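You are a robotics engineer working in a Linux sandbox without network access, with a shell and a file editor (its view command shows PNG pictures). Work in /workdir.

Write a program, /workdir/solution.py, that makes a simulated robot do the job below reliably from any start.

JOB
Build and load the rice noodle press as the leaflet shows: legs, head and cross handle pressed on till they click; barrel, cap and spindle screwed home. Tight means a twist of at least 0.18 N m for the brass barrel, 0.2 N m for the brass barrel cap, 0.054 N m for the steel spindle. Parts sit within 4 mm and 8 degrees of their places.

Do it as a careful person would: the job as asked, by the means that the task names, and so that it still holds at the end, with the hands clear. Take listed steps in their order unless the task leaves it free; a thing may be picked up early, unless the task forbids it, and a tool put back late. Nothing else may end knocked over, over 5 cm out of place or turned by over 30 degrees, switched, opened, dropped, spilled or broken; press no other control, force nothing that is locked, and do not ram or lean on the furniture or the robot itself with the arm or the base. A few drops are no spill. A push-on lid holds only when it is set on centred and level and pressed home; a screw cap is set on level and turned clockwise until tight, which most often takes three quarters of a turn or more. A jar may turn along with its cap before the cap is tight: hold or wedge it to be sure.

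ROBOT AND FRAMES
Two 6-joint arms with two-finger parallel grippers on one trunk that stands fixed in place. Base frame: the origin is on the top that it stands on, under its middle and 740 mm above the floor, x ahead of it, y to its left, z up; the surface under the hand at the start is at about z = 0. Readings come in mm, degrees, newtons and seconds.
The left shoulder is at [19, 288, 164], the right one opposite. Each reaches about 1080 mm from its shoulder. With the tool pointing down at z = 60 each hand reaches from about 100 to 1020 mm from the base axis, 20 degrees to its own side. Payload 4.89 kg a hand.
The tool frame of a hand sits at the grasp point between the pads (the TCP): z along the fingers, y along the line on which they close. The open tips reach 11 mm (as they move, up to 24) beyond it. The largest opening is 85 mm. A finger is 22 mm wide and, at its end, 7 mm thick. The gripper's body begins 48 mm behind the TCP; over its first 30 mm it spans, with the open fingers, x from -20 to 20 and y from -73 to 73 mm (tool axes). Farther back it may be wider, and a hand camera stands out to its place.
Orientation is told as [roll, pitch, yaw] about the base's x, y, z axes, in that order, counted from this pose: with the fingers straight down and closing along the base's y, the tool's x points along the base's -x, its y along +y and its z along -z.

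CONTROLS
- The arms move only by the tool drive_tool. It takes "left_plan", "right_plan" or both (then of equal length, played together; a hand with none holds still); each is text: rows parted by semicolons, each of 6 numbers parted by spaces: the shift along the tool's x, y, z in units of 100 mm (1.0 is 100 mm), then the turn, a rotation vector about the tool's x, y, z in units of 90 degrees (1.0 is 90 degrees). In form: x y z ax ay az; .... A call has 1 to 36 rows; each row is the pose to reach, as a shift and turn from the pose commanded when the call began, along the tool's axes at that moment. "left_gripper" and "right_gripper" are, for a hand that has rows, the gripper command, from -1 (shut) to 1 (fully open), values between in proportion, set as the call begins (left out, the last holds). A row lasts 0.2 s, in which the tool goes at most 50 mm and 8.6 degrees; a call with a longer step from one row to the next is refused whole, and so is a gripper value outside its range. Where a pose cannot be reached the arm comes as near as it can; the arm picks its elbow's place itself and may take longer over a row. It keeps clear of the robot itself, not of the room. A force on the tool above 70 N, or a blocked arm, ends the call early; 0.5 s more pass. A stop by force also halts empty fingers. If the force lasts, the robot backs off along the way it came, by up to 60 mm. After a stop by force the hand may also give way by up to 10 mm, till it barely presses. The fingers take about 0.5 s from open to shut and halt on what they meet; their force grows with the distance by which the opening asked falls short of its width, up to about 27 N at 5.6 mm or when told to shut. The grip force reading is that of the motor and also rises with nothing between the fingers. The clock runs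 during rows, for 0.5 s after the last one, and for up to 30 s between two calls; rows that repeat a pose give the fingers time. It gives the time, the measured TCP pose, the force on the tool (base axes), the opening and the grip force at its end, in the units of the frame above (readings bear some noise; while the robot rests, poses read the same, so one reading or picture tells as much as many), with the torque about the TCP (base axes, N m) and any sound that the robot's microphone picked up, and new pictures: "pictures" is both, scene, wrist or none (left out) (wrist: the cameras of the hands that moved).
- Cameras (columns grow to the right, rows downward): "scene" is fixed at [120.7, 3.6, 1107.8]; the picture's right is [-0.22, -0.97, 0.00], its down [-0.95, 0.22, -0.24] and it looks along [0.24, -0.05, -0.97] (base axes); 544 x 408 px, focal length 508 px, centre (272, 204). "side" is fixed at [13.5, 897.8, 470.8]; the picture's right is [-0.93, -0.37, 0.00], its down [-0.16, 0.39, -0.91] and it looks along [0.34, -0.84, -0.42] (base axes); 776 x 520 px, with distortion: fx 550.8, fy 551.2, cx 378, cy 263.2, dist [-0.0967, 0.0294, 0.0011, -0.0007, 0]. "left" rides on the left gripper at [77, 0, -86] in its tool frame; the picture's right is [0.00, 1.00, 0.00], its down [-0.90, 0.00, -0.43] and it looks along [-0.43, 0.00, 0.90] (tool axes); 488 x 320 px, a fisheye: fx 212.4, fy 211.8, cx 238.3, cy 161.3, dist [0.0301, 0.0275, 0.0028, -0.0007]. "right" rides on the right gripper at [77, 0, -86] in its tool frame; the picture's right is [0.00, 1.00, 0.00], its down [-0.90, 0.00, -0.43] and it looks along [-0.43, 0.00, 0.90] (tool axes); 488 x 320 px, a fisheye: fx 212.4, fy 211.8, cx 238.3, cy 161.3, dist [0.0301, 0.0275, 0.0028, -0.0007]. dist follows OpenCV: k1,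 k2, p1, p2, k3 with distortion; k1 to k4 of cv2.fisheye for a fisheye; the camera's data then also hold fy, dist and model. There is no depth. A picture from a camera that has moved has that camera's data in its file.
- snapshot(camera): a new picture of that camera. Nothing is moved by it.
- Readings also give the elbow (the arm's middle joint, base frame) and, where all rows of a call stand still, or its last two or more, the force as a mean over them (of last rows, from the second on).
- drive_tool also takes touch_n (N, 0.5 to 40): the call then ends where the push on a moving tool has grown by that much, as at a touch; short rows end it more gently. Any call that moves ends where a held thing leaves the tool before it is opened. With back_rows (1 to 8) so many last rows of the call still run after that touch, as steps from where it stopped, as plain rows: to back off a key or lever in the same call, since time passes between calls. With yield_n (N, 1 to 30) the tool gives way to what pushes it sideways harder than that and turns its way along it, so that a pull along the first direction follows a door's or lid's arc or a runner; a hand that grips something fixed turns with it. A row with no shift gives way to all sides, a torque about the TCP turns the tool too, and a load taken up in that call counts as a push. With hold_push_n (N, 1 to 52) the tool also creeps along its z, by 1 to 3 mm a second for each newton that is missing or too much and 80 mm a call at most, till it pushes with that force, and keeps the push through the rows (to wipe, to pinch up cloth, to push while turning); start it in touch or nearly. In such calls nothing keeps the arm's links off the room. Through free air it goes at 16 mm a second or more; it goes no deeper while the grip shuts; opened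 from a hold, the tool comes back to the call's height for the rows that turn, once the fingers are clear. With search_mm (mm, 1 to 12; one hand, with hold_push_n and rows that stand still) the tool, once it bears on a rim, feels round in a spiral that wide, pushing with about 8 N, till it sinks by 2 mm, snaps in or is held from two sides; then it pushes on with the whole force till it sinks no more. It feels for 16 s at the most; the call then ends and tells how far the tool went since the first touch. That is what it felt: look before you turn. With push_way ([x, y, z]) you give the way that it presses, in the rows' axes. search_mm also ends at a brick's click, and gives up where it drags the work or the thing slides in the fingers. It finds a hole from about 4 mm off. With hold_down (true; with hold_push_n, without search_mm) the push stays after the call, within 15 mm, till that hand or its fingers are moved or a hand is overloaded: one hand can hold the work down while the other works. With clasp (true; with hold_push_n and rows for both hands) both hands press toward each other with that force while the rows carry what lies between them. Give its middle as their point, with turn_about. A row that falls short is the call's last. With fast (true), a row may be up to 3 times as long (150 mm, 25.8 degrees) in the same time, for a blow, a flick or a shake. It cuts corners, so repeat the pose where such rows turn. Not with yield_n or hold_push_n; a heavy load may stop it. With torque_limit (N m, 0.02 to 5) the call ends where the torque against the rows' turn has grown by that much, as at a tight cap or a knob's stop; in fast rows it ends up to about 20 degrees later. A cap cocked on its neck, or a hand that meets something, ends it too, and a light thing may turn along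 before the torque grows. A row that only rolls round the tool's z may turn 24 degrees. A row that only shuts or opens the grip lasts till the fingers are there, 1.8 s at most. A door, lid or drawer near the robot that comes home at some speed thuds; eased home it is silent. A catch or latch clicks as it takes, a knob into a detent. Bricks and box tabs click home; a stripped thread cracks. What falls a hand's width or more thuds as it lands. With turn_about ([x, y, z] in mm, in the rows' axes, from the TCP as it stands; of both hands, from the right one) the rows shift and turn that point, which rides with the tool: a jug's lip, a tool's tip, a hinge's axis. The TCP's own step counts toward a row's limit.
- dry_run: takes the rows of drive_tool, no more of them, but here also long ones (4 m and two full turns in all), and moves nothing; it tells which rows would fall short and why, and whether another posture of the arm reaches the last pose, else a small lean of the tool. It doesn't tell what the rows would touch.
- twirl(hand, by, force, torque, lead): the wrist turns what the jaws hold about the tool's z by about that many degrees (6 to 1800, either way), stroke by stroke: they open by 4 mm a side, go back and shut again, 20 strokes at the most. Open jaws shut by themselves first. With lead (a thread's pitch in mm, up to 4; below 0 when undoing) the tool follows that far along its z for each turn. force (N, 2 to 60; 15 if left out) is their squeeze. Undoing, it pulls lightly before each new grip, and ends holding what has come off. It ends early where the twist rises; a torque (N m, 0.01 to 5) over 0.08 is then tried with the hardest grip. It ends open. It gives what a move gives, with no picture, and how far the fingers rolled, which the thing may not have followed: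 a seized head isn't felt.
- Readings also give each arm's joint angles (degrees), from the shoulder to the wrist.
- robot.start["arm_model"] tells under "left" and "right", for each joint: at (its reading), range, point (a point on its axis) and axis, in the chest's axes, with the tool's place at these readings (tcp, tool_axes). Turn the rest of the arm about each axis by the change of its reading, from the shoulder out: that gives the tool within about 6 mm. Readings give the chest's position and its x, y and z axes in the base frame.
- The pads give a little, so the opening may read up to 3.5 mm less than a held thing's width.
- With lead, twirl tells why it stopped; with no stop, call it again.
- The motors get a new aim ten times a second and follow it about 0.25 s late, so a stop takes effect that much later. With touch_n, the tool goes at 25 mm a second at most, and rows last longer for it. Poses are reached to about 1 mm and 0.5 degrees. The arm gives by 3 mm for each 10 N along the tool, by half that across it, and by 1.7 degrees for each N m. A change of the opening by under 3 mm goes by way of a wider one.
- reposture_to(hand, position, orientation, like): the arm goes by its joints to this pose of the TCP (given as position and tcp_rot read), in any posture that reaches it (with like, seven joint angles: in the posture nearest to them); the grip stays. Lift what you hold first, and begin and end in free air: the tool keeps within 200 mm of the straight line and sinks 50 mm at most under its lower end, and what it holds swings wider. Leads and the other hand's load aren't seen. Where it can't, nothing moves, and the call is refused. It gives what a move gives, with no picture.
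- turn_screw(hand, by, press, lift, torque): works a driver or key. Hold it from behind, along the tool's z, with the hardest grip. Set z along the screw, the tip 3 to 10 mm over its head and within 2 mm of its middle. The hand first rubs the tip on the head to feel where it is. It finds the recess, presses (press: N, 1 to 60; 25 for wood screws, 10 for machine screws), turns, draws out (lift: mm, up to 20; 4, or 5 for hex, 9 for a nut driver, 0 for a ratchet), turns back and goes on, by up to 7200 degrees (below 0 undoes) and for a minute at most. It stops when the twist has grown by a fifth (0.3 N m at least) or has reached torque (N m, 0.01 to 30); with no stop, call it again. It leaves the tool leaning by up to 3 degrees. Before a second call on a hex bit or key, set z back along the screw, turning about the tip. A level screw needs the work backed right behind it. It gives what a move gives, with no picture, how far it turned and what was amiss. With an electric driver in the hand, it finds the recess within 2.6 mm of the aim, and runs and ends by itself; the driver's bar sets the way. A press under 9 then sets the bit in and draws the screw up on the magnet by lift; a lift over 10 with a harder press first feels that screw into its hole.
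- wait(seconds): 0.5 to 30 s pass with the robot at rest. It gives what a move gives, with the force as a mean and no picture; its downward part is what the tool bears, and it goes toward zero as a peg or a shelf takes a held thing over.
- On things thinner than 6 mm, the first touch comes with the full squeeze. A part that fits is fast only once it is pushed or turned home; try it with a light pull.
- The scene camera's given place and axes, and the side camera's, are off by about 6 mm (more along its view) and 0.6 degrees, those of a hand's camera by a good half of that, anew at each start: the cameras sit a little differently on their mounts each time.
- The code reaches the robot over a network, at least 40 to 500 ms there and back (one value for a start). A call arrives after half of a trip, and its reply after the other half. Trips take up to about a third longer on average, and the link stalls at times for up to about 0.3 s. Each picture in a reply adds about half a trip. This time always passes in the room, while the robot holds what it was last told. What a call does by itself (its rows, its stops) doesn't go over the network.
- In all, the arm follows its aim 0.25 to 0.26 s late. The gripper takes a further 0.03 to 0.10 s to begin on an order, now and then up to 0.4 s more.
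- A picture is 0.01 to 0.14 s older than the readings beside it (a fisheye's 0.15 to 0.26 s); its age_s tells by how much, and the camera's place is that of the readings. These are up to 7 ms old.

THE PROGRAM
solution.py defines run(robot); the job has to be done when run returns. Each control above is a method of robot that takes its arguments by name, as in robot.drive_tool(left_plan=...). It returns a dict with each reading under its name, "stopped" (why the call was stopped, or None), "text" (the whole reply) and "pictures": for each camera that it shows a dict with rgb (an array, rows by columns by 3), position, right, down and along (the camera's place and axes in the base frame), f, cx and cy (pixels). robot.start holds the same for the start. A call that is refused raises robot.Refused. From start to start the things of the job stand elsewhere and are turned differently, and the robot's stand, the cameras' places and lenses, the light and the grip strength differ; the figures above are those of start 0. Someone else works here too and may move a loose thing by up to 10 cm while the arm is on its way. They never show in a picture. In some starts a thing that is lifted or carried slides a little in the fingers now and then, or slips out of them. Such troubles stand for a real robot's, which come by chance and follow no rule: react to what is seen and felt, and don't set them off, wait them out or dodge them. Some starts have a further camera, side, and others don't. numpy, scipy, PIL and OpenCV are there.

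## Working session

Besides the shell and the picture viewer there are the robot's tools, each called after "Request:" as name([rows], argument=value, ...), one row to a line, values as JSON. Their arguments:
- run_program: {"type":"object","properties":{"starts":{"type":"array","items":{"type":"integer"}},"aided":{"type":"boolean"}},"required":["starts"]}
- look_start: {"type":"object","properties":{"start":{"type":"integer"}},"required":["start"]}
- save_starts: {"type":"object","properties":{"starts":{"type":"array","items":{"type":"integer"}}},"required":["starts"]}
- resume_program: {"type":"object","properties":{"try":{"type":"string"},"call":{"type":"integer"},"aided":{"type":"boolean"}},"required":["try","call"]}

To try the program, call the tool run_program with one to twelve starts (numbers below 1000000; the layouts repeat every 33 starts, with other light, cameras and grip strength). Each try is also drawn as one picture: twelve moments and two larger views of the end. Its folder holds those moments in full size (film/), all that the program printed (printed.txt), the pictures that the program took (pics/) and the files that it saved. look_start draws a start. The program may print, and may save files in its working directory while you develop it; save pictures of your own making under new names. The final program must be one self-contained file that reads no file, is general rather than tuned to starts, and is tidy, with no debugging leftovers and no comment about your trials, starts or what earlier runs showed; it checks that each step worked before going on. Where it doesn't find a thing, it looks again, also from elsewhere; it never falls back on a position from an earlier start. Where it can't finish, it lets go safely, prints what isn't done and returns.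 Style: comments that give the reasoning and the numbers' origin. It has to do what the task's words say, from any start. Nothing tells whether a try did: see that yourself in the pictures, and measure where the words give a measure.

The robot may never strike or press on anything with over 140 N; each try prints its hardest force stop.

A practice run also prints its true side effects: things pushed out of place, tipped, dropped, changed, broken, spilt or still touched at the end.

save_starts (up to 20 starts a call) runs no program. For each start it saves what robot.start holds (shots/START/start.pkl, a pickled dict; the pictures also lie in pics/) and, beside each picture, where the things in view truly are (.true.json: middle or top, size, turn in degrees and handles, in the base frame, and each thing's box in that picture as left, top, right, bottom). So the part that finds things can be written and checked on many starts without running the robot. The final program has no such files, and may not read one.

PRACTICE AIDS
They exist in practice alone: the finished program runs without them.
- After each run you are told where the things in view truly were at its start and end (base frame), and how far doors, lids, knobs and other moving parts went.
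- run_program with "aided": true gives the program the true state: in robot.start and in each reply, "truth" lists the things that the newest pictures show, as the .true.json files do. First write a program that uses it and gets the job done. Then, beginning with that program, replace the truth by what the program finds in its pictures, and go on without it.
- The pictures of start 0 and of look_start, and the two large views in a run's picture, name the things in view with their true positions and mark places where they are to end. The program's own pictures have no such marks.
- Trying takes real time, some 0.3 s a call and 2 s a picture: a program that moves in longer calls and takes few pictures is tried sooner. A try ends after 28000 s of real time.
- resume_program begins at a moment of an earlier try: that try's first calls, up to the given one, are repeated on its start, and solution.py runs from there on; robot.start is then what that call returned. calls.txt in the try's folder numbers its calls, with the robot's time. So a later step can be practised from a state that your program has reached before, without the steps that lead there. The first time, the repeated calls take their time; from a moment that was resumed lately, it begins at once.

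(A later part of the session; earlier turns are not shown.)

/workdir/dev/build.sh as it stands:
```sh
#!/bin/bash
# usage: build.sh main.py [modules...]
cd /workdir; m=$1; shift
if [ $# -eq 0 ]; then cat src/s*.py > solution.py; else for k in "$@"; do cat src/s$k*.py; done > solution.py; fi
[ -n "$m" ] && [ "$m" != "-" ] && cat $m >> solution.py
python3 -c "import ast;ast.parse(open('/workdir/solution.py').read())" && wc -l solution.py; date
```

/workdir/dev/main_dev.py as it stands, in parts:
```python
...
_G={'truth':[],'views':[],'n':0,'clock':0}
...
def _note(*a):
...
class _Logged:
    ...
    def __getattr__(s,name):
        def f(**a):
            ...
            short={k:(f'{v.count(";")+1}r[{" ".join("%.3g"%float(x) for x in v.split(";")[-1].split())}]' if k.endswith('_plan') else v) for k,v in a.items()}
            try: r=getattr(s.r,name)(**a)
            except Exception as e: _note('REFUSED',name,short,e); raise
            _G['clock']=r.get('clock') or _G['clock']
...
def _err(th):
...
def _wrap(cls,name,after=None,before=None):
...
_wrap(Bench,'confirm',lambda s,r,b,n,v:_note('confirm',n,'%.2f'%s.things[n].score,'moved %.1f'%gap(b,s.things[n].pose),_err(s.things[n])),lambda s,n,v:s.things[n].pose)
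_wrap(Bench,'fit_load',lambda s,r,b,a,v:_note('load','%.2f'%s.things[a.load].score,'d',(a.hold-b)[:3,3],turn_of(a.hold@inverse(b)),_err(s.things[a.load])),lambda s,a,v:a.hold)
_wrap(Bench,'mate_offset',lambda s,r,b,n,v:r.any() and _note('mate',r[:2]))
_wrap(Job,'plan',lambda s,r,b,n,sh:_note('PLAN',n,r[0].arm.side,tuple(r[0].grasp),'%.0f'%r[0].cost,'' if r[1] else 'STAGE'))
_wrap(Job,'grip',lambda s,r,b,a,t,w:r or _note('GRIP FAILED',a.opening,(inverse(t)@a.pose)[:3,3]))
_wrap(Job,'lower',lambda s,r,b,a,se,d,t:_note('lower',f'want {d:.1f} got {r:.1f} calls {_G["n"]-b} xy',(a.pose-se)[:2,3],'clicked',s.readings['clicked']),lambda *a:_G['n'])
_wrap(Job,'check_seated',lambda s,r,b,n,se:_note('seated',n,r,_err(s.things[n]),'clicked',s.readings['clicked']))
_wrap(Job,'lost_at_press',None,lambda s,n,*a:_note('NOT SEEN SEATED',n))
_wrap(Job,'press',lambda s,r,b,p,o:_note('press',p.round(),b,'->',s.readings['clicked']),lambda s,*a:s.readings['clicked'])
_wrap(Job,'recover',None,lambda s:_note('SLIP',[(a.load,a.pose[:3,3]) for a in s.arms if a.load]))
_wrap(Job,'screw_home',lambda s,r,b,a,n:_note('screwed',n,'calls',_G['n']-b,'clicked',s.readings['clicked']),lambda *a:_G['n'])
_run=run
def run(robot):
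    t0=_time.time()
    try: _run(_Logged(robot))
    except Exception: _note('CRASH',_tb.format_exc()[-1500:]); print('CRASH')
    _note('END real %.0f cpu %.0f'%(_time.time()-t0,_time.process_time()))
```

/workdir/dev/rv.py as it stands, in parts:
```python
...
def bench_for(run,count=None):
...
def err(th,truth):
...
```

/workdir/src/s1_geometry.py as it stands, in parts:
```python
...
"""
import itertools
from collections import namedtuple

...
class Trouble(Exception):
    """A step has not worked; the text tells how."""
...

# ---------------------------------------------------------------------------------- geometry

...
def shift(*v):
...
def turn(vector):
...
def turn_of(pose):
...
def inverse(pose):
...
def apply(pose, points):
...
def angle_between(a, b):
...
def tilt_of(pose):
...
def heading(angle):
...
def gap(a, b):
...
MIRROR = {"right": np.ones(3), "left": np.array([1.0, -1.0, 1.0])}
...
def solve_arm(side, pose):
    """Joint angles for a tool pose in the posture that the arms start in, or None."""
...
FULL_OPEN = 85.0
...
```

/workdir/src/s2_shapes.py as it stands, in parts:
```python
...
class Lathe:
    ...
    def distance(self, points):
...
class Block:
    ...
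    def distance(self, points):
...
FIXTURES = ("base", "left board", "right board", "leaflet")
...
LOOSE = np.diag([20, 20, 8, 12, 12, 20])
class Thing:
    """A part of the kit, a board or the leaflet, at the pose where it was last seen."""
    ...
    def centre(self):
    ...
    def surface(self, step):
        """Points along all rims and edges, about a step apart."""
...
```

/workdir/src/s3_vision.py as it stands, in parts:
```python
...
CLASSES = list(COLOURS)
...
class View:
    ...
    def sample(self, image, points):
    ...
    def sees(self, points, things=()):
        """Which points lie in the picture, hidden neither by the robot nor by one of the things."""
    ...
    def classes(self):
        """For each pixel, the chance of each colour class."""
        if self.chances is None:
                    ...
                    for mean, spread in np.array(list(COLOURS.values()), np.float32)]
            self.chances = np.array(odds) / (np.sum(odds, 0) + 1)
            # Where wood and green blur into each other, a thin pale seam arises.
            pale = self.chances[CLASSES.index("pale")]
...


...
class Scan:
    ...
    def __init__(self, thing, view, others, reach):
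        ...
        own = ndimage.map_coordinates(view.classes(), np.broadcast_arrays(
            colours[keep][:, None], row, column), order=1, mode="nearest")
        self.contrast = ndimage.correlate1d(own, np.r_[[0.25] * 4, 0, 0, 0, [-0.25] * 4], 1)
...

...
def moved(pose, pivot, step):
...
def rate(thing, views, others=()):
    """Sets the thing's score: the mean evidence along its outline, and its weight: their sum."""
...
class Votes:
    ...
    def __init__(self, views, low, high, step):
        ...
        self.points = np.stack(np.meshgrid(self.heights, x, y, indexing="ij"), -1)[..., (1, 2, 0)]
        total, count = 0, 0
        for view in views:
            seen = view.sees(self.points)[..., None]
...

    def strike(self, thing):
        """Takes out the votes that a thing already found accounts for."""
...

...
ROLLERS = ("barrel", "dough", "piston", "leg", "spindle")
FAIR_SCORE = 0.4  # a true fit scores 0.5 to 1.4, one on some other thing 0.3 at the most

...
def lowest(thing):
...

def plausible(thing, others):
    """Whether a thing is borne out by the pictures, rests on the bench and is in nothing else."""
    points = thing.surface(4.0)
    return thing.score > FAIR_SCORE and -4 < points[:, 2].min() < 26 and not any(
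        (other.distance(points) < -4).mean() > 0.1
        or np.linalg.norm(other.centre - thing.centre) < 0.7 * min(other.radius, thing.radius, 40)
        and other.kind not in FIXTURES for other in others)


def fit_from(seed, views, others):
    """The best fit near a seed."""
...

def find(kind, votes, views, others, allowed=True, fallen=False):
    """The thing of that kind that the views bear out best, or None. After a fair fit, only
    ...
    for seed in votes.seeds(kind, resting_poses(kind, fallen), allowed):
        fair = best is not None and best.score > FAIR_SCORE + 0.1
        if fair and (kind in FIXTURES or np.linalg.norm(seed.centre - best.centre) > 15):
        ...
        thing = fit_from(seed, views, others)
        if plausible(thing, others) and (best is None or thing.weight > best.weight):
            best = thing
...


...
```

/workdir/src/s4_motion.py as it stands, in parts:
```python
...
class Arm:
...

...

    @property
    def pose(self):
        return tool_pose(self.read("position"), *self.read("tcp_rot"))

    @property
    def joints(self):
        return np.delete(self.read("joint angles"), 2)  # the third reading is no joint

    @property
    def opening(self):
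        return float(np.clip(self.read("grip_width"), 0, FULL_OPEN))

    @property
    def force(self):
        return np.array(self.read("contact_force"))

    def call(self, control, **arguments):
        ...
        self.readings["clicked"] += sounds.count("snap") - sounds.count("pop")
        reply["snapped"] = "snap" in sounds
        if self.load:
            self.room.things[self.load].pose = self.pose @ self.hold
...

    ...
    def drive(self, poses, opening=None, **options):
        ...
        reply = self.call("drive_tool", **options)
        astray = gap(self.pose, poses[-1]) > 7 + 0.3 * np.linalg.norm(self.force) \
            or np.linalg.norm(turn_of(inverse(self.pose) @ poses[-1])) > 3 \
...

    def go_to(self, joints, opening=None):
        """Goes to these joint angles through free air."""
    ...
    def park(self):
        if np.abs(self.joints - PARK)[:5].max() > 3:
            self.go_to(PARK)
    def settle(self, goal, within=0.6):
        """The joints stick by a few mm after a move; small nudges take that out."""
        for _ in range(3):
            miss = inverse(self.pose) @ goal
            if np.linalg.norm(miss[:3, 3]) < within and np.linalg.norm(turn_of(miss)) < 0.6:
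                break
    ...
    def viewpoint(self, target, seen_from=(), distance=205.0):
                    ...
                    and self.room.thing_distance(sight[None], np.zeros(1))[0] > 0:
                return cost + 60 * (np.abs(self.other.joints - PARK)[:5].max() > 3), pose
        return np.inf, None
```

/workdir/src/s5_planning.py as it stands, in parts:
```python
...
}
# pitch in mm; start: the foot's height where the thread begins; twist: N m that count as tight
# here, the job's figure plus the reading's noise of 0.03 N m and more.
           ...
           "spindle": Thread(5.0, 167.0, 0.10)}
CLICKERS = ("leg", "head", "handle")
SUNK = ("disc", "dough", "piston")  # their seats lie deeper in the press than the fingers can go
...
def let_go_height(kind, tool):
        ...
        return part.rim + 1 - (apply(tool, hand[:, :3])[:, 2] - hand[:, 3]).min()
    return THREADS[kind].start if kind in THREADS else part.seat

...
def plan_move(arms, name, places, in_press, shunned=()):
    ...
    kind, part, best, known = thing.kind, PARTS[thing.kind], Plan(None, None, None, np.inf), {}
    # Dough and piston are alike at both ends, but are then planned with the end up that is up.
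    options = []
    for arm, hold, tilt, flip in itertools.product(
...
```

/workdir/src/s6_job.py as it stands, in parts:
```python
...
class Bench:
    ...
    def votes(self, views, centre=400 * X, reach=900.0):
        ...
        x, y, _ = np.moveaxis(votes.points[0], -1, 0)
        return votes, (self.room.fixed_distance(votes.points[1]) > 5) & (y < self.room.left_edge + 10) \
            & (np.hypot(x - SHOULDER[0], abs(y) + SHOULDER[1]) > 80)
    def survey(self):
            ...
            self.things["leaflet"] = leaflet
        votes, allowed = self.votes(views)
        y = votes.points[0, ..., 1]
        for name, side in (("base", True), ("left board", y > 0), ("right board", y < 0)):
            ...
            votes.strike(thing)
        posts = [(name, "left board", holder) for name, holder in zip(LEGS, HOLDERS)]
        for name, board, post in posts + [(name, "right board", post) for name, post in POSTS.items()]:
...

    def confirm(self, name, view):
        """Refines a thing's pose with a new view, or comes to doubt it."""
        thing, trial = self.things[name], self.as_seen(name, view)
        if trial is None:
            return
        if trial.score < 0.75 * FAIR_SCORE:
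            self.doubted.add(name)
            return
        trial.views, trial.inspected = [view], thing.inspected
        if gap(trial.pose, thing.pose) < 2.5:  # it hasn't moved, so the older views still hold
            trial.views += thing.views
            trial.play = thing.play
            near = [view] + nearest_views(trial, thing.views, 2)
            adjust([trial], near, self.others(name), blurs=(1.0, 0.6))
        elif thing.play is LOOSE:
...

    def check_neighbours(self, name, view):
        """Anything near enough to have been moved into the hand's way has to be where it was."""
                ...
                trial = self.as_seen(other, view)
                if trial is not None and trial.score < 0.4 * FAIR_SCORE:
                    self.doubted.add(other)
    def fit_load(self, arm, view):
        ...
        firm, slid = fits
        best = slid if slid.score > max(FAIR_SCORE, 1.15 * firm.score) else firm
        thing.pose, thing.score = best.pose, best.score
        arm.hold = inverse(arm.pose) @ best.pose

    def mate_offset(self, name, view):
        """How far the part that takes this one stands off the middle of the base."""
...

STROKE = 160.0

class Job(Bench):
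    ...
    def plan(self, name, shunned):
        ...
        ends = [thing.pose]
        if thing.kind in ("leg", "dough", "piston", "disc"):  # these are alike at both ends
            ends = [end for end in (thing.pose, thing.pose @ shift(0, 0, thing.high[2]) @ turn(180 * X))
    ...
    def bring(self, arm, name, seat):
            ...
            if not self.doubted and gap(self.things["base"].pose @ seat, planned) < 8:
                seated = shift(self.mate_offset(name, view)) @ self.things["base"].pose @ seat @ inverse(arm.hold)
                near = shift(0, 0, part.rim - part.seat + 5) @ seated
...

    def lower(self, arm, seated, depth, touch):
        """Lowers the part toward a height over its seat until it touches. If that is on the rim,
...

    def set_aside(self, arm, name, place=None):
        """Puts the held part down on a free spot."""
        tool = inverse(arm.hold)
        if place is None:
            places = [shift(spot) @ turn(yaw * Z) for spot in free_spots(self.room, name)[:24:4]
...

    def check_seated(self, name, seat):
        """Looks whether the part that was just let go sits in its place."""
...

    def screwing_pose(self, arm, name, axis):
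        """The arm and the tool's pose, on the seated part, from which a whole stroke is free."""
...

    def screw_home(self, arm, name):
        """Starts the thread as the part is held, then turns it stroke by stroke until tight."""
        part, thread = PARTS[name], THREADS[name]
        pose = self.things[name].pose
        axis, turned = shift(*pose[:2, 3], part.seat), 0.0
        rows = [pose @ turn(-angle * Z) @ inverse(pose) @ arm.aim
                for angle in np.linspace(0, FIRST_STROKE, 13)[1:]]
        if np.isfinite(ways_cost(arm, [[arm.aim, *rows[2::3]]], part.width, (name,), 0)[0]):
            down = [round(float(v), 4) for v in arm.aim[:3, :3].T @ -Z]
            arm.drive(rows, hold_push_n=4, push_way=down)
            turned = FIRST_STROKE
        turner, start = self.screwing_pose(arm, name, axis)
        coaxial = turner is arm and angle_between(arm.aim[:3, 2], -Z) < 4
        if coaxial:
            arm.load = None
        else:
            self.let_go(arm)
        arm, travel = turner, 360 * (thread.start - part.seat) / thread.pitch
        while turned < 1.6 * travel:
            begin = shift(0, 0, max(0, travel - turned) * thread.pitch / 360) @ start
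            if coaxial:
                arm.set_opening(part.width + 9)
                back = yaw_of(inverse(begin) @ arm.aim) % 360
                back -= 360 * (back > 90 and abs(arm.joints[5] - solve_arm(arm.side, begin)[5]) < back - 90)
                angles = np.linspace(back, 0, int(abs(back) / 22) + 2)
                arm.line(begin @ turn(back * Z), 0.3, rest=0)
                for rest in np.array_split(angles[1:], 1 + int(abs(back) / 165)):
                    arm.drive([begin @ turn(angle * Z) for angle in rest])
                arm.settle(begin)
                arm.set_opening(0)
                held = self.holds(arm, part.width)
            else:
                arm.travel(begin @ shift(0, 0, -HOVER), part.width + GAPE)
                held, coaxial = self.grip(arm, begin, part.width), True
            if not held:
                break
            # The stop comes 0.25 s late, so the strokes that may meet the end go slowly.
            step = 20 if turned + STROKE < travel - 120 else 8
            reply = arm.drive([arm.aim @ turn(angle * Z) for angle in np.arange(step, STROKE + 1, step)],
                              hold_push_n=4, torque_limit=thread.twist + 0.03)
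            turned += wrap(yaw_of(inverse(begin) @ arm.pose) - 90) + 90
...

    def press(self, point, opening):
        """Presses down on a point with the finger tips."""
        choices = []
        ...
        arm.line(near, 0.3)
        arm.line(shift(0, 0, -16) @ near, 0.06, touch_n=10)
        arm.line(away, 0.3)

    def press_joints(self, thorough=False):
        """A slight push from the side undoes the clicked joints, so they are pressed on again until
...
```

View /tmp/o.png

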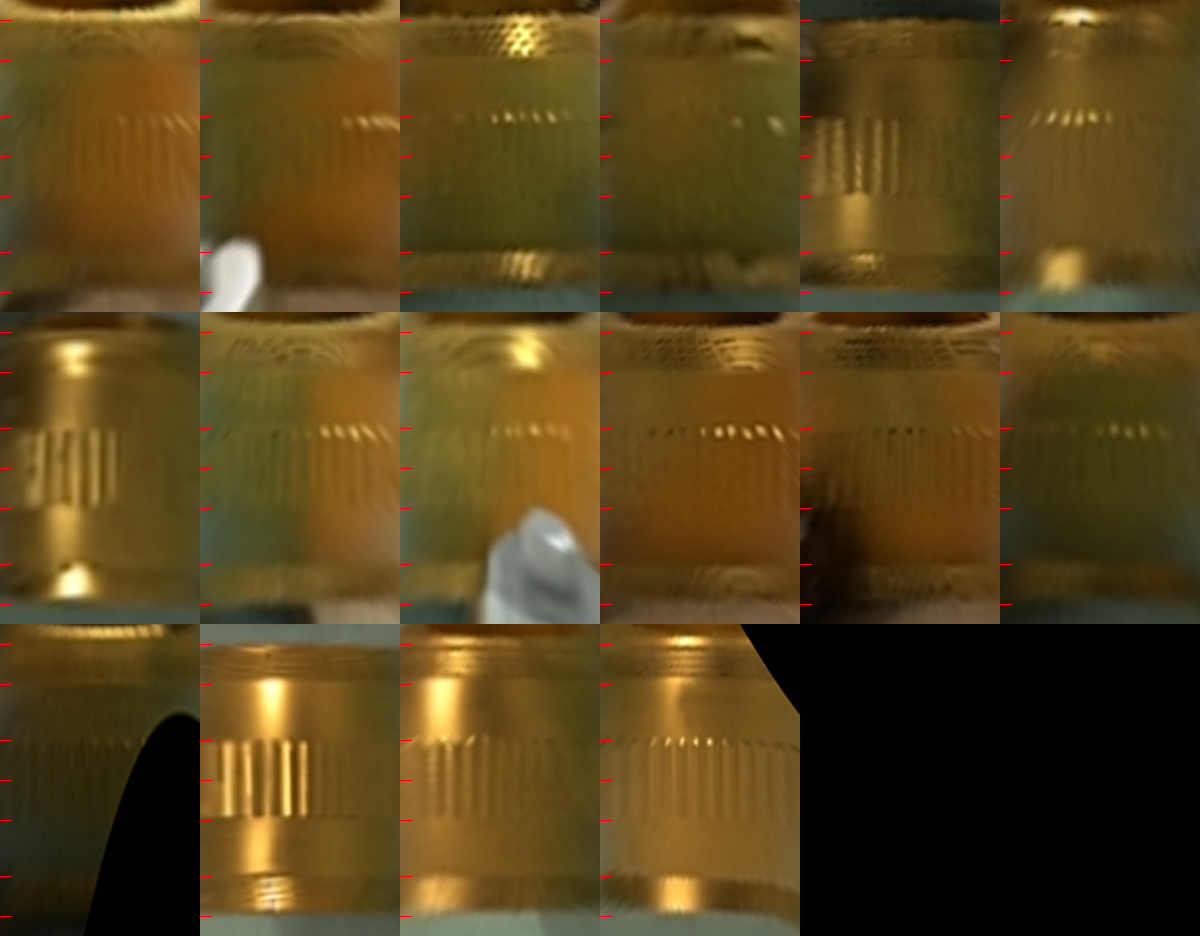

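```bash
cd /workdir
python3 - <<'E'
p='src/s3_vision.py'; s=open(p).read()
s=s.replace('''def plausible(thing, others):
    """Whether a thing is borne out by the pictures, rests on the bench and is in nothing else."""
    points = thing.surface(4.0)
    return thing.score > FAIR_SCORE and -4 < points[:, 2].min() < 26 and not any(
        (other.distance(points) < -4).mean() > 0.1
        or np.linalg.norm(other.centre - thing.centre) < 0.7 * min(other.radius, thing.radius, 40)
        and other.kind not in FIXTURES for other in others)
''','''def plausible(thing, others):
    """Whether a thing rests on the bench, is in nothing else and is no picture on the leaflet."""
    points = thing.surface(4.0)
    for other in others:
        apart = np.linalg.norm(other.centre - thing.centre) / min(other.radius, thing.radius, 40)
        if (other.distance(points) < -4).mean() > 0.1 or apart < 0.7 and other.kind not in FIXTURES \\
                or other.kind == "leaflet" and other.distance(thing.centre[None])[0] < 7:
            return False
    return -4 < points[:, 2].min() < 26
''')
s=s.replace('''def find(kind, votes, views, others, allowed=True, fallen=False):''','''def find(kind, votes, views, others, allowed=True, fallen=False, least=FAIR_SCORE):''')
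s=s.replace("best.score > FAIR_SCORE + 0.1","best.score > least + 0.1")
s=s.replace("if plausible(thing, others) and (best is None or thing.weight > best.weight):","if thing.score > least and plausible(thing, others) and (not best or thing.weight > best.weight):")
open(p,'w').write(s)

p='src/s4_motion.py'; s=open(p).read()
s=s.replace('''    def go_to(self, joints''','''    def roll(self, angle, sink=0.0):
        """Turns the tool about its own z while it goes along it; such rows may turn 24 degrees."""
        calls = int(abs(angle) / 178) + 1
        for _ in range(calls):
            shares = np.linspace(0, 1 / calls, int(abs(angle) / calls / 22) + 2)[1:]
            reply = self.drive([self.aim @ shift(share * sink * Z) @ turn(share * angle * Z)
                                for share in shares])
        return reply

    def go_to(self, joints''')
s=s.replace('''        """The joints stick by a few mm after a move; small nudges take that out."""
        for _ in range(3):
            miss = inverse(self.pose) @ goal
            if np.linalg.norm(miss[:3, 3]) < within and''','''        """The joints stick by a few mm after a move; small nudges take that out. The height
        matters half as much as the rest."""
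        for _ in range(3):
            miss = inverse(self.pose) @ goal
            off = np.linalg.norm((goal - self.pose)[:3, 3] * (1, 1, 0.5))
            if off < within and''')
open(p,'w').write(s)

p='src/s5_planning.py'; s=open(p).read()
a=s.index('# pitch in mm; start'); b=s.index('CLICKERS =')
s=s[:a]+'''# pitch in mm; turns from where it begins to where it is home; tight: the job's figure in N m;
# squeeze: by how many mm the fingers are told to shut past the part. At 4.8 N for each mm they
# slip at about twice the job's figure, which spares the thread.
Thread = namedtuple("Thread", "pitch turns tight squeeze")
THREADS = {"barrel": Thread(2.0, 3, 0.18, 4.5), "cap": Thread(2.0, 3, 0.2, 8.0),
           "spindle": Thread(5.0, 4, 0.054, 3.7)}
REVERSIBLE = ("leg", "disc", "barrel", "dough", "piston")  # alike at both ends
'''+s[b:]
s=s.replace("return THREADS[kind].start if kind in THREADS else part.seat","return part.seat + (THREADS[kind].pitch * THREADS[kind].turns if kind in THREADS else 0)")
s=s.replace("    # Dough and piston are alike at both ends, but are then planned with the end up that is up.\n","")
open(p,'w').write(s)

p='src/s6_job.py'; s=open(p).read()
# survey
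a=s.index('        votes, allowed = self.votes(views)\n        y = votes.points[0, ..., 1]'); b=s.index('        posts = [')
s=s[:a]+'''        # The base and the boards are plain enough to be found with the cameras as given. Fitted in
        # all views at once, they show the error of the mounts; then they are found anew.
        for least in (0.1, FAIR_SCORE):
            votes, allowed = self.votes(views)
            y = votes.points[0, ..., 1]
            found = {name: find(name, votes, views, self.others(name), allowed & side, least=least)
                     for name, side in (("base", True), ("left board", y > 0), ("right board", y < 0))}
            adjust([thing for thing in found.values() if thing], views,
                   cameras=[arm.camera for arm in self.arms], blurs=(4, 2, 1, 0.6))
        for name, thing in found.items():
            self.take_note(name, thing, votes)
'''+s[b:]
s=s.replace("(self.room.fixed_distance(votes.points[1]) > 5)","(self.room.fixed_distance(votes.points[1]) > 12)")
# confirm
a=s.index('    def confirm(self'); b=s.index('    def check_neighbours')
s=s[:a]+'''    def confirm(self, name, view):
        """Refines a thing's pose with a new view, or comes to doubt it. While it hasn't moved, the
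        older views still hold."""
        thing, others, trial = self.things[name], self.others(name), self.as_seen(name, view)
        if trial is None:
            return
        still = Thing(thing.kind, thing.pose)
        still.play, still.views, still.inspected = thing.play, [view, *thing.views], thing.inspected
        adjust([still], [view] + nearest_views(still, thing.views, 2), others, blurs=(1.0, 0.6))
        trial.play, trial.views = thing.play, [view]
        best = still if rate(still, [view], others) > 0.75 * trial.score else trial
        self.take_note(name, best if best.score > POOR_SCORE else None)

'''+s[b:]
s=s.replace("trial.score < 0.4 * FAIR_SCORE","trial.score < POOR_SCORE / 2")
s=s.replace("best = slid if slid.score > max(FAIR_SCORE, 1.15 * firm.score) else firm","best = slid if slid.score > max(FAIR_SCORE, 1.25 * firm.score + 0.1) else firm")
s=s.replace("        arm.hold = inverse(arm.pose) @ best.pose\n","        arm.hold = inverse(arm.pose) @ best.pose\n        return firm, slid\n")
a=s.index('    def mate_offset'); b=s.index('# ------',a)
s=s[:a].rstrip()+'\n\n\n'+s[b:]
s=s.replace('STROKE = 160.0','STROKE = 174.0')
s=s.replace('''        if thing.kind in ("leg", "dough", "piston", "disc"):  # these are alike at both ends''','''        if thing.kind in REVERSIBLE:''')
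s=s.replace("seated = shift(self.mate_offset(name, view)) @ self.things","seated = self.things")
# lower .. end
a=s.index('    def lower(self'); b=s.index('    def set_aside')
s=s[:a]+'''    def lower(self, arm, seated):
        """Lowers the part until it touches or is as deep as the fingers can take it. If it bears
        on the rim, it feels for the hole. Returns whether it is in."""
        kind = kind_of(arm.load)
        goal = seated[2, 3] + let_go_height(kind, inverse(arm.hold)) - PARTS[kind].seat
        touch, slack = 12 if kind in CLICKERS else 4, 6 if kind == "dish" else 3
        arm.line(shift(0, 0, goal - 3 - arm.pose[2, 3]) @ arm.aim, 0.06, touch_n=touch)
        if arm.pose[2, 3] > goal + slack and kind != "dish":
            arm.drive([arm.aim] * 3, hold_push_n=max(touch, 9), search_mm=3.5, push_way=arm.downward)
        self.check_hold(arm)
        return arm.pose[2, 3] < goal + slack

    def put_in(self, name):
        """One go at bringing a part from the bench into its place. Returns whether it is there."""
        plan, in_press = self.take(name)
        arm = plan.arm
        if not in_press:
            return self.set_aside(arm, plan.place)
        seat = self.nearest_seat(name, plan.place)
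        for _ in range(3):
            if self.lower(arm, self.bring(arm, name, seat)):
                break
            arm.line(shift(0, 0, 30) @ arm.aim, 0.2)
        else:
            return self.set_aside(arm)
        if name in THREADS:
            return self.check_seated(name, self.screw_home(arm, name))
        self.let_go(arm)
        return self.check_seated(name)

    def nearest_seat(self, name, pose):
        on_base = inverse(self.things["base"].pose) @ pose
        return min(self.seats(name), key=lambda seat: np.linalg.norm(turn_of(inverse(seat) @ on_base)))

'''+s[b:]
s=s.replace('''    def set_aside(self, arm, name, place=None):
        """Puts the held part down on a free spot."""
        tool = inverse(arm.hold)
''','''    def set_aside(self, arm, place=None):
        """Puts the held part down on a free spot."""
        name, tool = arm.load, inverse(arm.hold)
''')
a=s.index('    def check_seated(self'); b=s.index('    def screwing_pose')
s=s[:a]+'''    def check_seated(self, name, fast=True):
        """Looks whether the part that was let go at the press sits in its place. If it doesn't, it
        is noted where it is, or as lost. One that isn't fast counts as lying loose there."""
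        last, kind, others = self.things[name], kind_of(name), self.others(name)
        seat = self.nearest_seat(name, last.pose)
        place = self.things["base"].pose @ seat
        views = [arm.look() for arm in self.arms if not arm.parked]
        for attempt in range(4):
            seated = Thing(kind, place)
            seated.play = np.diag([1.5, 1.5, 1.5, 2, 2, 2])
            adjust([seated], views, others)
            sits = rate(seated, views, others) > POOR_SCORE and tilt_of(seated.pose) < 6 \\
                and gap(seated.pose, place) < 3.5
            best = seated
            if not sits or seated.score < 1.5 * FAIR_SCORE or not fast:
                tries = [Thing(kind, moved(pose, last.centre, np.r_[0, 0, 0, lean]))
                         for pose in (place, last.pose) for lean in (0 * Z, *15 * heading(np.arange(0, 360, 60)))]
                for near in sorted(tries, key=lambda near: -slide(near, views, others, grid(8, 8, 8)))[:3]:
                    near.play = LOOSE
                    adjust([near], views, others)
                    if rate(near, views, others) > FAIR_SCORE and near.weight > 1.3 * best.weight + 10:
                        best, sits = near, gap(near.pose, place) < 3 and tilt_of(near.pose) < 5
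            if sits and fast:
                self.things[name], self.built[name] = Thing(kind, place), seat
                return True
            if best.score > FAIR_SCORE and len(views) > 1:
                self.things[name], best.play, best.inspected, best.views = best, LOOSE, True, views
                if attempt > 1 or kind not in SUNK or gap(best.pose, place) > 45:
                    return False
                self.press(best.centre + best.high[2] / 2 * Z, 0, 4)  # it may just have caught on a rim
                views = []
            views += self.look_at(seated.centre, views)
        self.mislay(name)
        return False

    def mislay(self, name):
        """The part has fallen; it will be looked for from the spot under its last place."""
        thing = self.things[name]
        thing.pose = shift(0, 0, -lowest(thing)) @ thing.pose
        self.doubted.add(name)
        self.fallen.add(name)

'''+s[b:]
a=s.index('    def screw_home(self'); b=s.index('    def press(self')
s=s[:a]+'''    def screw_home(self, arm, name):
        """Starts the thread as the part is held, then turns it stroke by stroke. Returns whether it
        came tight at the thread's end; if it jams before, it is turned out again."""
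        part, thread, pose = PARTS[name], THREADS[name], self.things[name].pose
        middle = (pose[:2, 3] + self.things["base"].pose[:2, 3]) / 2
        travel, turned, tight = 360 * thread.turns, 0.0, False
        rows = [pose @ turn(-angle * Z) @ inverse(pose) @ arm.aim
                for angle in np.linspace(0, FIRST_STROKE, 11)[1:]]
        if np.isfinite(ways_cost(arm, [[arm.aim, *rows[3::3]]], part.width, (name,), 0)[0]):
            arm.drive(rows, hold_push_n=4, push_way=arm.downward)
            turned = FIRST_STROKE
        turner, home = self.screwing_pose(arm, name, shift(*middle, part.seat))
        if turner is not arm or angle_between(arm.aim[:3, 2], -Z) > 4:
            self.let_go(arm)
            turner.travel(shift(0, 0, HOVER) @ home, part.width + GAPE)
            turner.line(shift(0, 0, (travel - turned) * thread.pitch / 360) @ home, 0.2, touch_n=6)
        arm, arm.load = turner, None

        def stroke(angle, squeeze):
            """Takes a new grip and turns; returns the twist at the end, or None with no grip."""
            start = shift(0, 0, max(0, travel - turned) * thread.pitch / 360) @ home
            start = start @ turn(max(0, -angle) * Z)
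            arm.set_opening(part.width + 9)
            back = (solve_arm(arm.side, start)[5] - arm.joints[5]) * MIRROR[arm.side][1]
            arm.roll(back, arm.aim[2, 3] - start[2, 3])
            if gap(arm.aim, start) > 2 or np.linalg.norm(turn_of(inverse(start) @ arm.aim)) > 1:
                arm.line(start, 0.2, rest=0)
            arm.settle(start)
            arm.set_opening(part.width - squeeze)
            if not self.holds(arm, part.width):
                return None
            arm.roll(angle, angle * thread.pitch / 360 + 1)  # 1 mm more keeps a push of 3 N on it
            return arm.twist(thread.tight / 2)

        while turned < 1.6 * travel and not tight:
            angle = np.clip(abs(travel + 30 - turned), 50, STROKE)
            twist = stroke(angle, thread.squeeze if turned < travel else 8)
            if twist is None:
                break
            tight, turned = twist > thread.tight + 0.025, turned + angle
        while tight and 0 < turned < 0.7 * travel and stroke(-STROKE, 8) is not None:
            turned -= STROKE
        self.things[name].pose = shift(*middle, part.seat + max(0, travel - turned) * thread.pitch / 360)
        arm.set_opening(part.width + 10)
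        arm.back_off()
        return tight and turned > 0.7 * travel

'''+s[b:]
s=s.replace('''    def press(self, point, opening):
        """Presses down on a point with the finger tips."""''','''    def press(self, point, opening, force):
        """Presses down on a point with the finger tips."""''')
s=s.replace("0.06, touch_n=10)","0.06, touch_n=force)")
a=s.index('    def press_joints(self')
s=s[:a]+'''    def press_joints(self, rounds):
        """A slight push from the side undoes the clicked joints, so they are pressed on again until
        as many have snapped as there are. Returns whether they have."""
        wanted = sum(kind_of(name) in CLICKERS for name in self.built)
        top = [name for name in self.built if name not in SUNK][-1]
        spots = [(name, 0) for name in LEGS[::-1] if name in self.built]
        if top not in (*LEGS, "dish"):  # on the two rings, the tips stand on either side
            spots.insert(0, (top, {"head": 49, "barrel": 40, "cap": 9}.get(top, 0)))
        for count, (name, opening) in itertools.product(range(rounds), spots):
            if self.readings["clicked"] < wanted:
                thing = self.things[name]
                self.press(apply(thing.pose, thing.high * Z), opening, 8 + 6 * (count % 3))
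        return self.readings["clicked"] >= wanted

    def free_hands(self, slipped):
        """After a step has gone wrong: empties the hands and finds out where the part is.
        Returns whether it happens to sit in its place."""
        for arm in self.arms:
            name, arm.aim = arm.load, arm.pose
            if name and not slipped:
                arm.line(shift(0, 0, 30) @ arm.aim, 0.3)
                self.set_aside(arm)
            elif name:
                arm.load = None
                arm.line(shift(0, 0, 30) @ arm.aim, 0.4)
                apart = self.things[name].centre - self.things["base"].centre
                if np.hypot(*apart[:2]) < 90:
                    arm.set_opening(FULL_OPEN)
                    return self.check_seated(name, name not in THREADS)
                self.mislay(name)
        return False

    def fit_part(self, name):
        trouble = None
        for _ in range(8):
            try:
                if trouble and self.free_hands(isinstance(trouble, Slipped)):
                    return
                trouble = None
                if self.put_in(name):
                    return
            except Trouble as latest:
                trouble = latest
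        raise trouble or Trouble(f"the {name} would not go into its place")

    def build(self):
        self.survey()
        for name in LEAFLET_ORDER:
            self.fit_part(name)
            self.press_joints(3 if name == "spindle" else 1)
        if not self.press_joints(6):
            raise Trouble("not all of the joints have clicked")


def run(robot):
    job = Job(robot)
    try:
        job.build()
    except (Trouble, robot.Refused) as trouble:
        missing = [name for name in LEAFLET_ORDER if name not in job.built]
        print(f"Not done: {trouble}. Not yet in the press: {', '.join(missing) or 'nothing'}.")
        with contextlib.suppress(Trouble, robot.Refused):
            job.free_hands(isinstance(trouble, Slipped))
    for arm in job.arms:
        with contextlib.suppress(Trouble, robot.Refused):
            arm.park()
'''
open(p,'w').write(s)

p='src/s4_motion.py'; s=open(p).read()
s=s.replace('''    @property
    def force(self):
        return np.array(self.read("contact_force"))
''','''    @property
    def parked(self):
        return np.abs(self.joints - PARK)[:5].max() < 3

    @property
    def downward(self):
        return [round(float(v), 4) for v in -self.aim[2, :3]]

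    def twist(self, worth):
        """The torque that holds back a clockwise turn. One reading is off by 0.03 N m, so one that
        is worth knowing is taken three times."""
        twists = [self.read("torque")[2]]
        while len(twists) < 3 and np.mean(twists) > max(worth, 0.06):
            twists.append(self.call("wait", seconds=0.5)[f"{self.side}_torque"][2])
        return np.mean(twists)
''')
s=s.replace("np.linalg.norm(self.force)",'np.linalg.norm(self.read("contact_force"))')
s=s.replace("if np.abs(self.joints - PARK)[:5].max() > 3:","if not self.parked:")
s=s.replace("60 * (np.abs(self.other.joints - PARK)[:5].max() > 3)","60 * (not self.other.parked)")
s=s.replace('''        reply["snapped"] = "snap" in sounds\n''','')
open(p,'w').write(s)
p='src/s1_geometry.py'; s=open(p).read()
s=s.replace("import itertools\n","import contextlib\nimport itertools\n"); open(p,'w').write(s)
p='src/s3_vision.py'; s=open(p).read()
s=s.replace("FAIR_SCORE = 0.4  # a true fit scores 0.5 to 1.4, one on some other thing 0.3 at the most","# A true fit scores 0.5 to 1.4, one on some other thing 0.3 at the most.\nFAIR_SCORE, POOR_SCORE = 0.4, 0.3"); open(p,'w').write(s)

p='dev/main_dev.py'; s=open(p).read()
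s=s.replace("            try: r=getattr(s.r,name)(**a)\n","            t0=_time.time()\n            try: r=getattr(s.r,name)(**a)\n")
s=s.replace('''f'#{_G["n"]} t={r.get("clock")}\'''','''f'#{_G["n"]} t={r.get("clock")} r{_time.time()-t0:.1f}\'''')
import re
L=[l for l in s.split('\n') if not l.startswith(("_wrap(Bench,'fit_load'","_wrap(Bench,'mate_offset'","_wrap(Job,'lower'","_wrap(Job,'check_seated'","_wrap(Job,'lost_at","_wrap(Job,'press'","_wrap(Job,'recover'","_wrap(Job,'screw_home'"))]
i=L.index('_run=run')
L[i:i]='''_wrap(Bench,'fit_load',lambda s,r,b,a,v:_note('load','%.2f/%.2f'%(r[0].score,r[1].score),'SLID' if r[1].pose is s.things[a.load].pose else '','d',(a.hold-b)[:3,3],turn_of(a.hold@inverse(b)),_err(s.things[a.load])),lambda s,a,v:a.hold)
_wrap(Job,'lower',lambda s,r,b,a,se:_note('lower',r,f'calls {_G["n"]-b} xyz',(a.pose-se)[:3,3],'clicked',s.readings['clicked']),lambda *a:_G['n'])
_wrap(Job,'check_seated',lambda s,r,b,n,f=True:_note('seated' if r else 'NOT SEATED',n,_err(s.things[n]),'calls',_G['n']-b,'clicked',s.readings['clicked']),lambda *a:_G['n'])
_wrap(Job,'press',lambda s,r,b,p,o,f:_note('press',p.round(),f,b,'->',s.readings['clicked']),lambda s,*a:s.readings['clicked'])
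_wrap(Job,'free_hands',None,lambda s,sl:_note('SLIP' if sl else 'TROUBLE',[(a.load,a.pose[:3,3]) for a in s.arms if a.load]))
_wrap(Job,'screw_home',lambda s,r,b,a,n:_note('screwed' if r else 'NOT TIGHT',n,'twists',_G.pop('tw',[]),'clicked',s.readings['clicked']))
_wrap(Arm,'twist',lambda s,r,b,w:_G.setdefault('tw',[]).append(round(float(r),2)))
_wrap(Job,'set_aside',None,lambda s,a,p=None:_note('ASIDE',a.load))
_oldinit=Trouble.__init__
Trouble.__init__=lambda s,t:(_oldinit(s,t),_note('RAISE',t))[0]'''.split('\n')
s='\n'.join(L)
s=s.replace("_note('END real %.0f cpu %.0f'%(_time.time()-t0,_time.process_time()))","import resource,os; _note('END real %.0f cpu %.0f rss %d'%(_time.time()-t0,_time.process_time(),resource.getrusage(0).ru_maxrss/1024),os.uname()[1])")
open(p,'w').write(s)
E
cat > /tmp/a.py <<'E'
exec(open('/workdir/dev/rv.py').read())
import resource
for run in ('028_start0','028_start27'):
    b,views,R=bench_for(run); t=time.time(); b.survey()
    print(run,time.time()-t,b.doubted,[np.r_[a.camera.error[:3,3],turn_of(a.camera.error)] for a in b.arms],resource.getrusage(0).ru_maxrss/1024)
    for n,th in b.things.items(): print('  ',n,'%.2f'%th.score,err(th,b.truth),'%.0f'%tilt_of(th.pose))
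E
python3 /tmp/a.py; hostname
```

```text
028_start0 60.678388357162476 set() [array([-2.99,  3.37,  6.43,  0.08,  0.1 ,  0.18]), array([ 0.73, -0.27,  0.37,  0.15,  0.1 , -0.02])] 490.45703125
   leaflet 0.85 [-28.18   1.    -1.13] 1
   base 0.98 [-0.75 -0.27 -0.93] 0
   left board 0.99 [-0.37 -0.78  0.23] 0
   right board 1.28 [-0.12  0.12  0.42] 0
   leg 1 0.62 [-0.01  0.15 -0.15] 0
   leg 2 0.66 [-0.84  0.08 -0.27] 0
   leg 3 0.61 [-0.34  0.05 -0.41] 0
   disc 0.81 [-0.24 -0.08 -0.14] 0
   handle 1.05 [-0.4   0.29 -0.59] 0
   head 0.60 [-0.02 -0.24 -0.72] 0
   dish 1.20 [ 0.24 -0.93  0.45] 0
   barrel 0.79 [-0.42  0.36 -0.1 ] 0
   cap 0.80 [-0.38  0.51 -0.02] 0
   piston 1.18 [-0.53 -0.2   0.03] 0
   dough 1.40 [-0.19  0.27 -0.03] 0
   spindle 0.88 [-0.15  0.7   0.04] 0
028_start27 64.8968551158905 set() [array([-0.79,  0.41, -4.45,  0.5 ,  0.31, -0.16]), array([ 0.56, -2.61, -0.41, -0.46,  0.14,  0.18])] 642.9375
   leaflet 1.28 [-24.23  -2.61  -1.09] 0
   base 0.92 [-1.09  0.21 -0.77] 0
   left board 1.11 [-0.75  0.43  0.47] 0
   right board 1.38 [-0.66 -0.33  0.48] 0
   leg 1 0.65 [-0.23  0.77 -0.06] 0
   leg 2 0.56 [-0.1   0.16 -0.09] 0
   leg 3 0.59 [-0.14 -0.08 -0.15] 0
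   disc 0.81 [-0.76 -0.84 -0.53] 0
   handle 1.06 [-1.03 -0.33 -0.37] 0
   head 0.55 [-1.    0.03  0.1 ] 8
   dish 1.12 [-0.5   0.12  0.52] 0
   barrel 0.71 [-0.75 -0.55 -0.12] 0
   cap 0.90 [-0.49 -0.48 -0.03] 0
   piston 0.93 [-1.15 -0.31 -0.01] 0
   dough 1.51 [-0.54 -0.45  0.06] 0
   spindle 0.93 [-0.54 -0.75  0.05] 0bash: hostname: command not found
```

```bash
cd /workdir && python3 - <<'E'
p='src/s3_vision.py'; s=open(p).read()
s=s.replace('''            self.chances = np.array(odds) / (np.sum(odds, 0) + 1)
''','''            self.chances = (255 * np.array(odds) / (np.sum(odds, 0) + 1)).round().astype(np.uint8)
''').replace('"""For each pixel, the chance of each colour class."""','"""For each pixel, the chance of each colour class, out of 255."""')
s=s.replace('''colours[keep][:, None], row, column), order=1, mode="nearest")''','''colours[keep][:, None], row, column), float, order=1, mode="nearest") / 255''')
a=s.index('        total, count = 0, 0\n'); b=s.index('    def strike')
s=s[:a]+'''        total = np.full((*self.points.shape[:3], len(CLASSES)), 0.5 * np.log(0.25), np.float32)
        count = np.full_like(total[..., :1], 0.5)
        for view in views:
            logs = np.log(0.15 + view.classes() / np.float32(255)).transpose(1, 2, 0).copy()
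            for level, points in enumerate(self.points):
                seen = view.sees(points)[..., None]
                total[level] += view.sample(logs, points)[0] * seen
                count[level] += seen
        # The geometric mean carves away what only one line of sight supports.
        self.votes = dict(zip(CLASSES, np.moveaxis(np.exp(total / count) - 0.15, -1, 0).copy()))

'''+s[b:]
open(p,'w').write(s)
E
cat > /tmp/a.py <<'E'
exec(open('/workdir/dev/rv.py').read())
import resource,cProfile,pstats
b,views,R=bench_for('028_start0'); del R; print(resource.getrusage(0).ru_maxrss/1024)
cProfile.run('b.survey()','/tmp/prof'); print(resource.getrusage(0).ru_maxrss/1024,b.doubted)
pstats.Stats('/tmp/prof').sort_stats('cumtime').print_stats(28)
E
python3 /tmp/a.py | cut -c1-130 | grep -v "^$"; free -m; nproc
```

```text
173.95703125
312.96875 set()
Mon Dec 21 19:43:22 2026    /tmp/prof
         6053591 function calls (6037041 primitive calls) in 63.793 seconds
   Ordered by: cumulative time
   List reduced from 345 to 28 due to restriction <28>
   ncalls  tottime  percall  cumtime  percall filename:lineno(function)
        1    0.000    0.000   63.793   63.793 {built-in method builtins.exec}
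        1    0.001    0.001   63.793   63.793 <string>:1(<module>)
        1    0.004    0.004   63.792   63.792 mod:1365(survey)
       14    0.003    0.000   38.184    2.727 mod:815(find)
      369    0.056    0.000   28.006    0.076 mod:588(scans_of)
     1530    1.268    0.001   27.832    0.018 mod:548(__init__)
       60    0.797    0.013   21.442    0.357 mod:624(adjust)
       23    0.003    0.000   18.873    0.821 mod:804(fit_from)
      104    0.496    0.005   18.627    0.179 mod:710(seeds)
      229    0.501    0.002   17.699    0.077 mod:694(match)
     1530    0.816    0.001   13.402    0.009 mod:397(outline)
       40    0.004    0.000   13.126    0.328 mod:763(refine)
      486    0.847    0.002   11.809    0.024 mod:376(distance)
        4    1.472    0.368   11.552    2.888 mod:671(__init__)
     6446    4.773    0.001    9.618    0.001 mod:481(project)
     6996    1.164    0.000    9.227    0.001 mod:385(first_hit)
        2    0.004    0.002    9.078    4.539 mod:1356(votes)
     2682    0.916    0.000    8.104    0.003 mod:500(sees)
     2234    0.057    0.000    7.450    0.003 mod:493(sample)
      556    3.967    0.007    7.430    0.013 mod:230(distance)
   135747    7.084    0.000    7.084    0.000 {method 'reduce' of 'numpy.ufunc' objects}
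     1408    6.618    0.005    6.618    0.005 {filter2D}
115189/98647    0.162    0.000    5.736    0.000 {built-in method builtins.sorted}
      117    0.002    0.000    5.586    0.048 mod:808(<lambda>)
      117    0.206    0.002    5.584    0.048 mod:607(slide)
     3547    1.540    0.000    4.465    0.001 mod:258(edges)
               total        used        free      shared  buff/cache   available
Mem:            3987         345        3510          13         350        3641
Swap:              0           0           0
2
```

```bash
cd /workdir && dev/build.sh dev/main_dev.py && python3 -c "
import ast,builtins,symtable
src=open('solution.py').read(); ast.parse(src)
g={}; exec(compile(src,'s','exec'),g)
def walk(t):
    for s in t.get_symbols():
        if s.is_global() and s.is_referenced() and s.get_name() not in g and not hasattr(builtins,s.get_name()): print('undefined',s.get_name(),t.get_name())
    for c in t.get_children(): walk(c)
walk(symtable.symtable(src,'s','exec'))
" && cat > dev/lint.py <<'E'
import ast,builtins,symtable,re
src=open('/workdir/solution.py').read(); ast.parse(src)
g={}; exec(compile(src,'s','exec'),g)
def walk(t):
    for s in t.get_symbols():
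        if s.is_global() and s.is_referenced() and s.get_name() not in g and not hasattr(builtins,s.get_name()): print('undefined',s.get_name(),t.get_name())
    for c in t.get_children(): walk(c)
walk(symtable.symtable(src,'s','exec'))
main=src.split('# ---- dev wrapper')[0]
defs=set(re.findall(r'def (\w+)',main))|set(re.findall(r'\.(\w+)(?:, \S+)* = ',main))|set(re.findall(r', \w+\.(\w+)(?:, \S+)* = ',main))
for a in set(re.findall(r'(?:self|arm|job|thing)\.(\w+)',main)):
    if a not in defs: print('attr?',a)
for n in set(re.findall(r'def (\w+)',main))|{k for k in g if k.isupper() and k[0]!='_'}:
    if len(re.findall(r'\b'+n+r'\b',main))<2: print('unused',n)
E
python3 dev/lint.py; (while true; do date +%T; free -m | sed -n 2p; uptime; sleep 120; done > /tmp/mon.txt 2>&1 &) 
```

```text
1968 solution.py
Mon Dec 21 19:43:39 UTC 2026
undefined angle top
undefined spoke top
undefined y top
undefined socket top
undefined way top
undefined holder top
undefined angle top
undefined spoke top
undefined y top
undefined socket top
undefined way top
undefined holder top
attr? share
attr? count
attr? back
attr? bevel
attr? normals
attr? solids
attr? border
```

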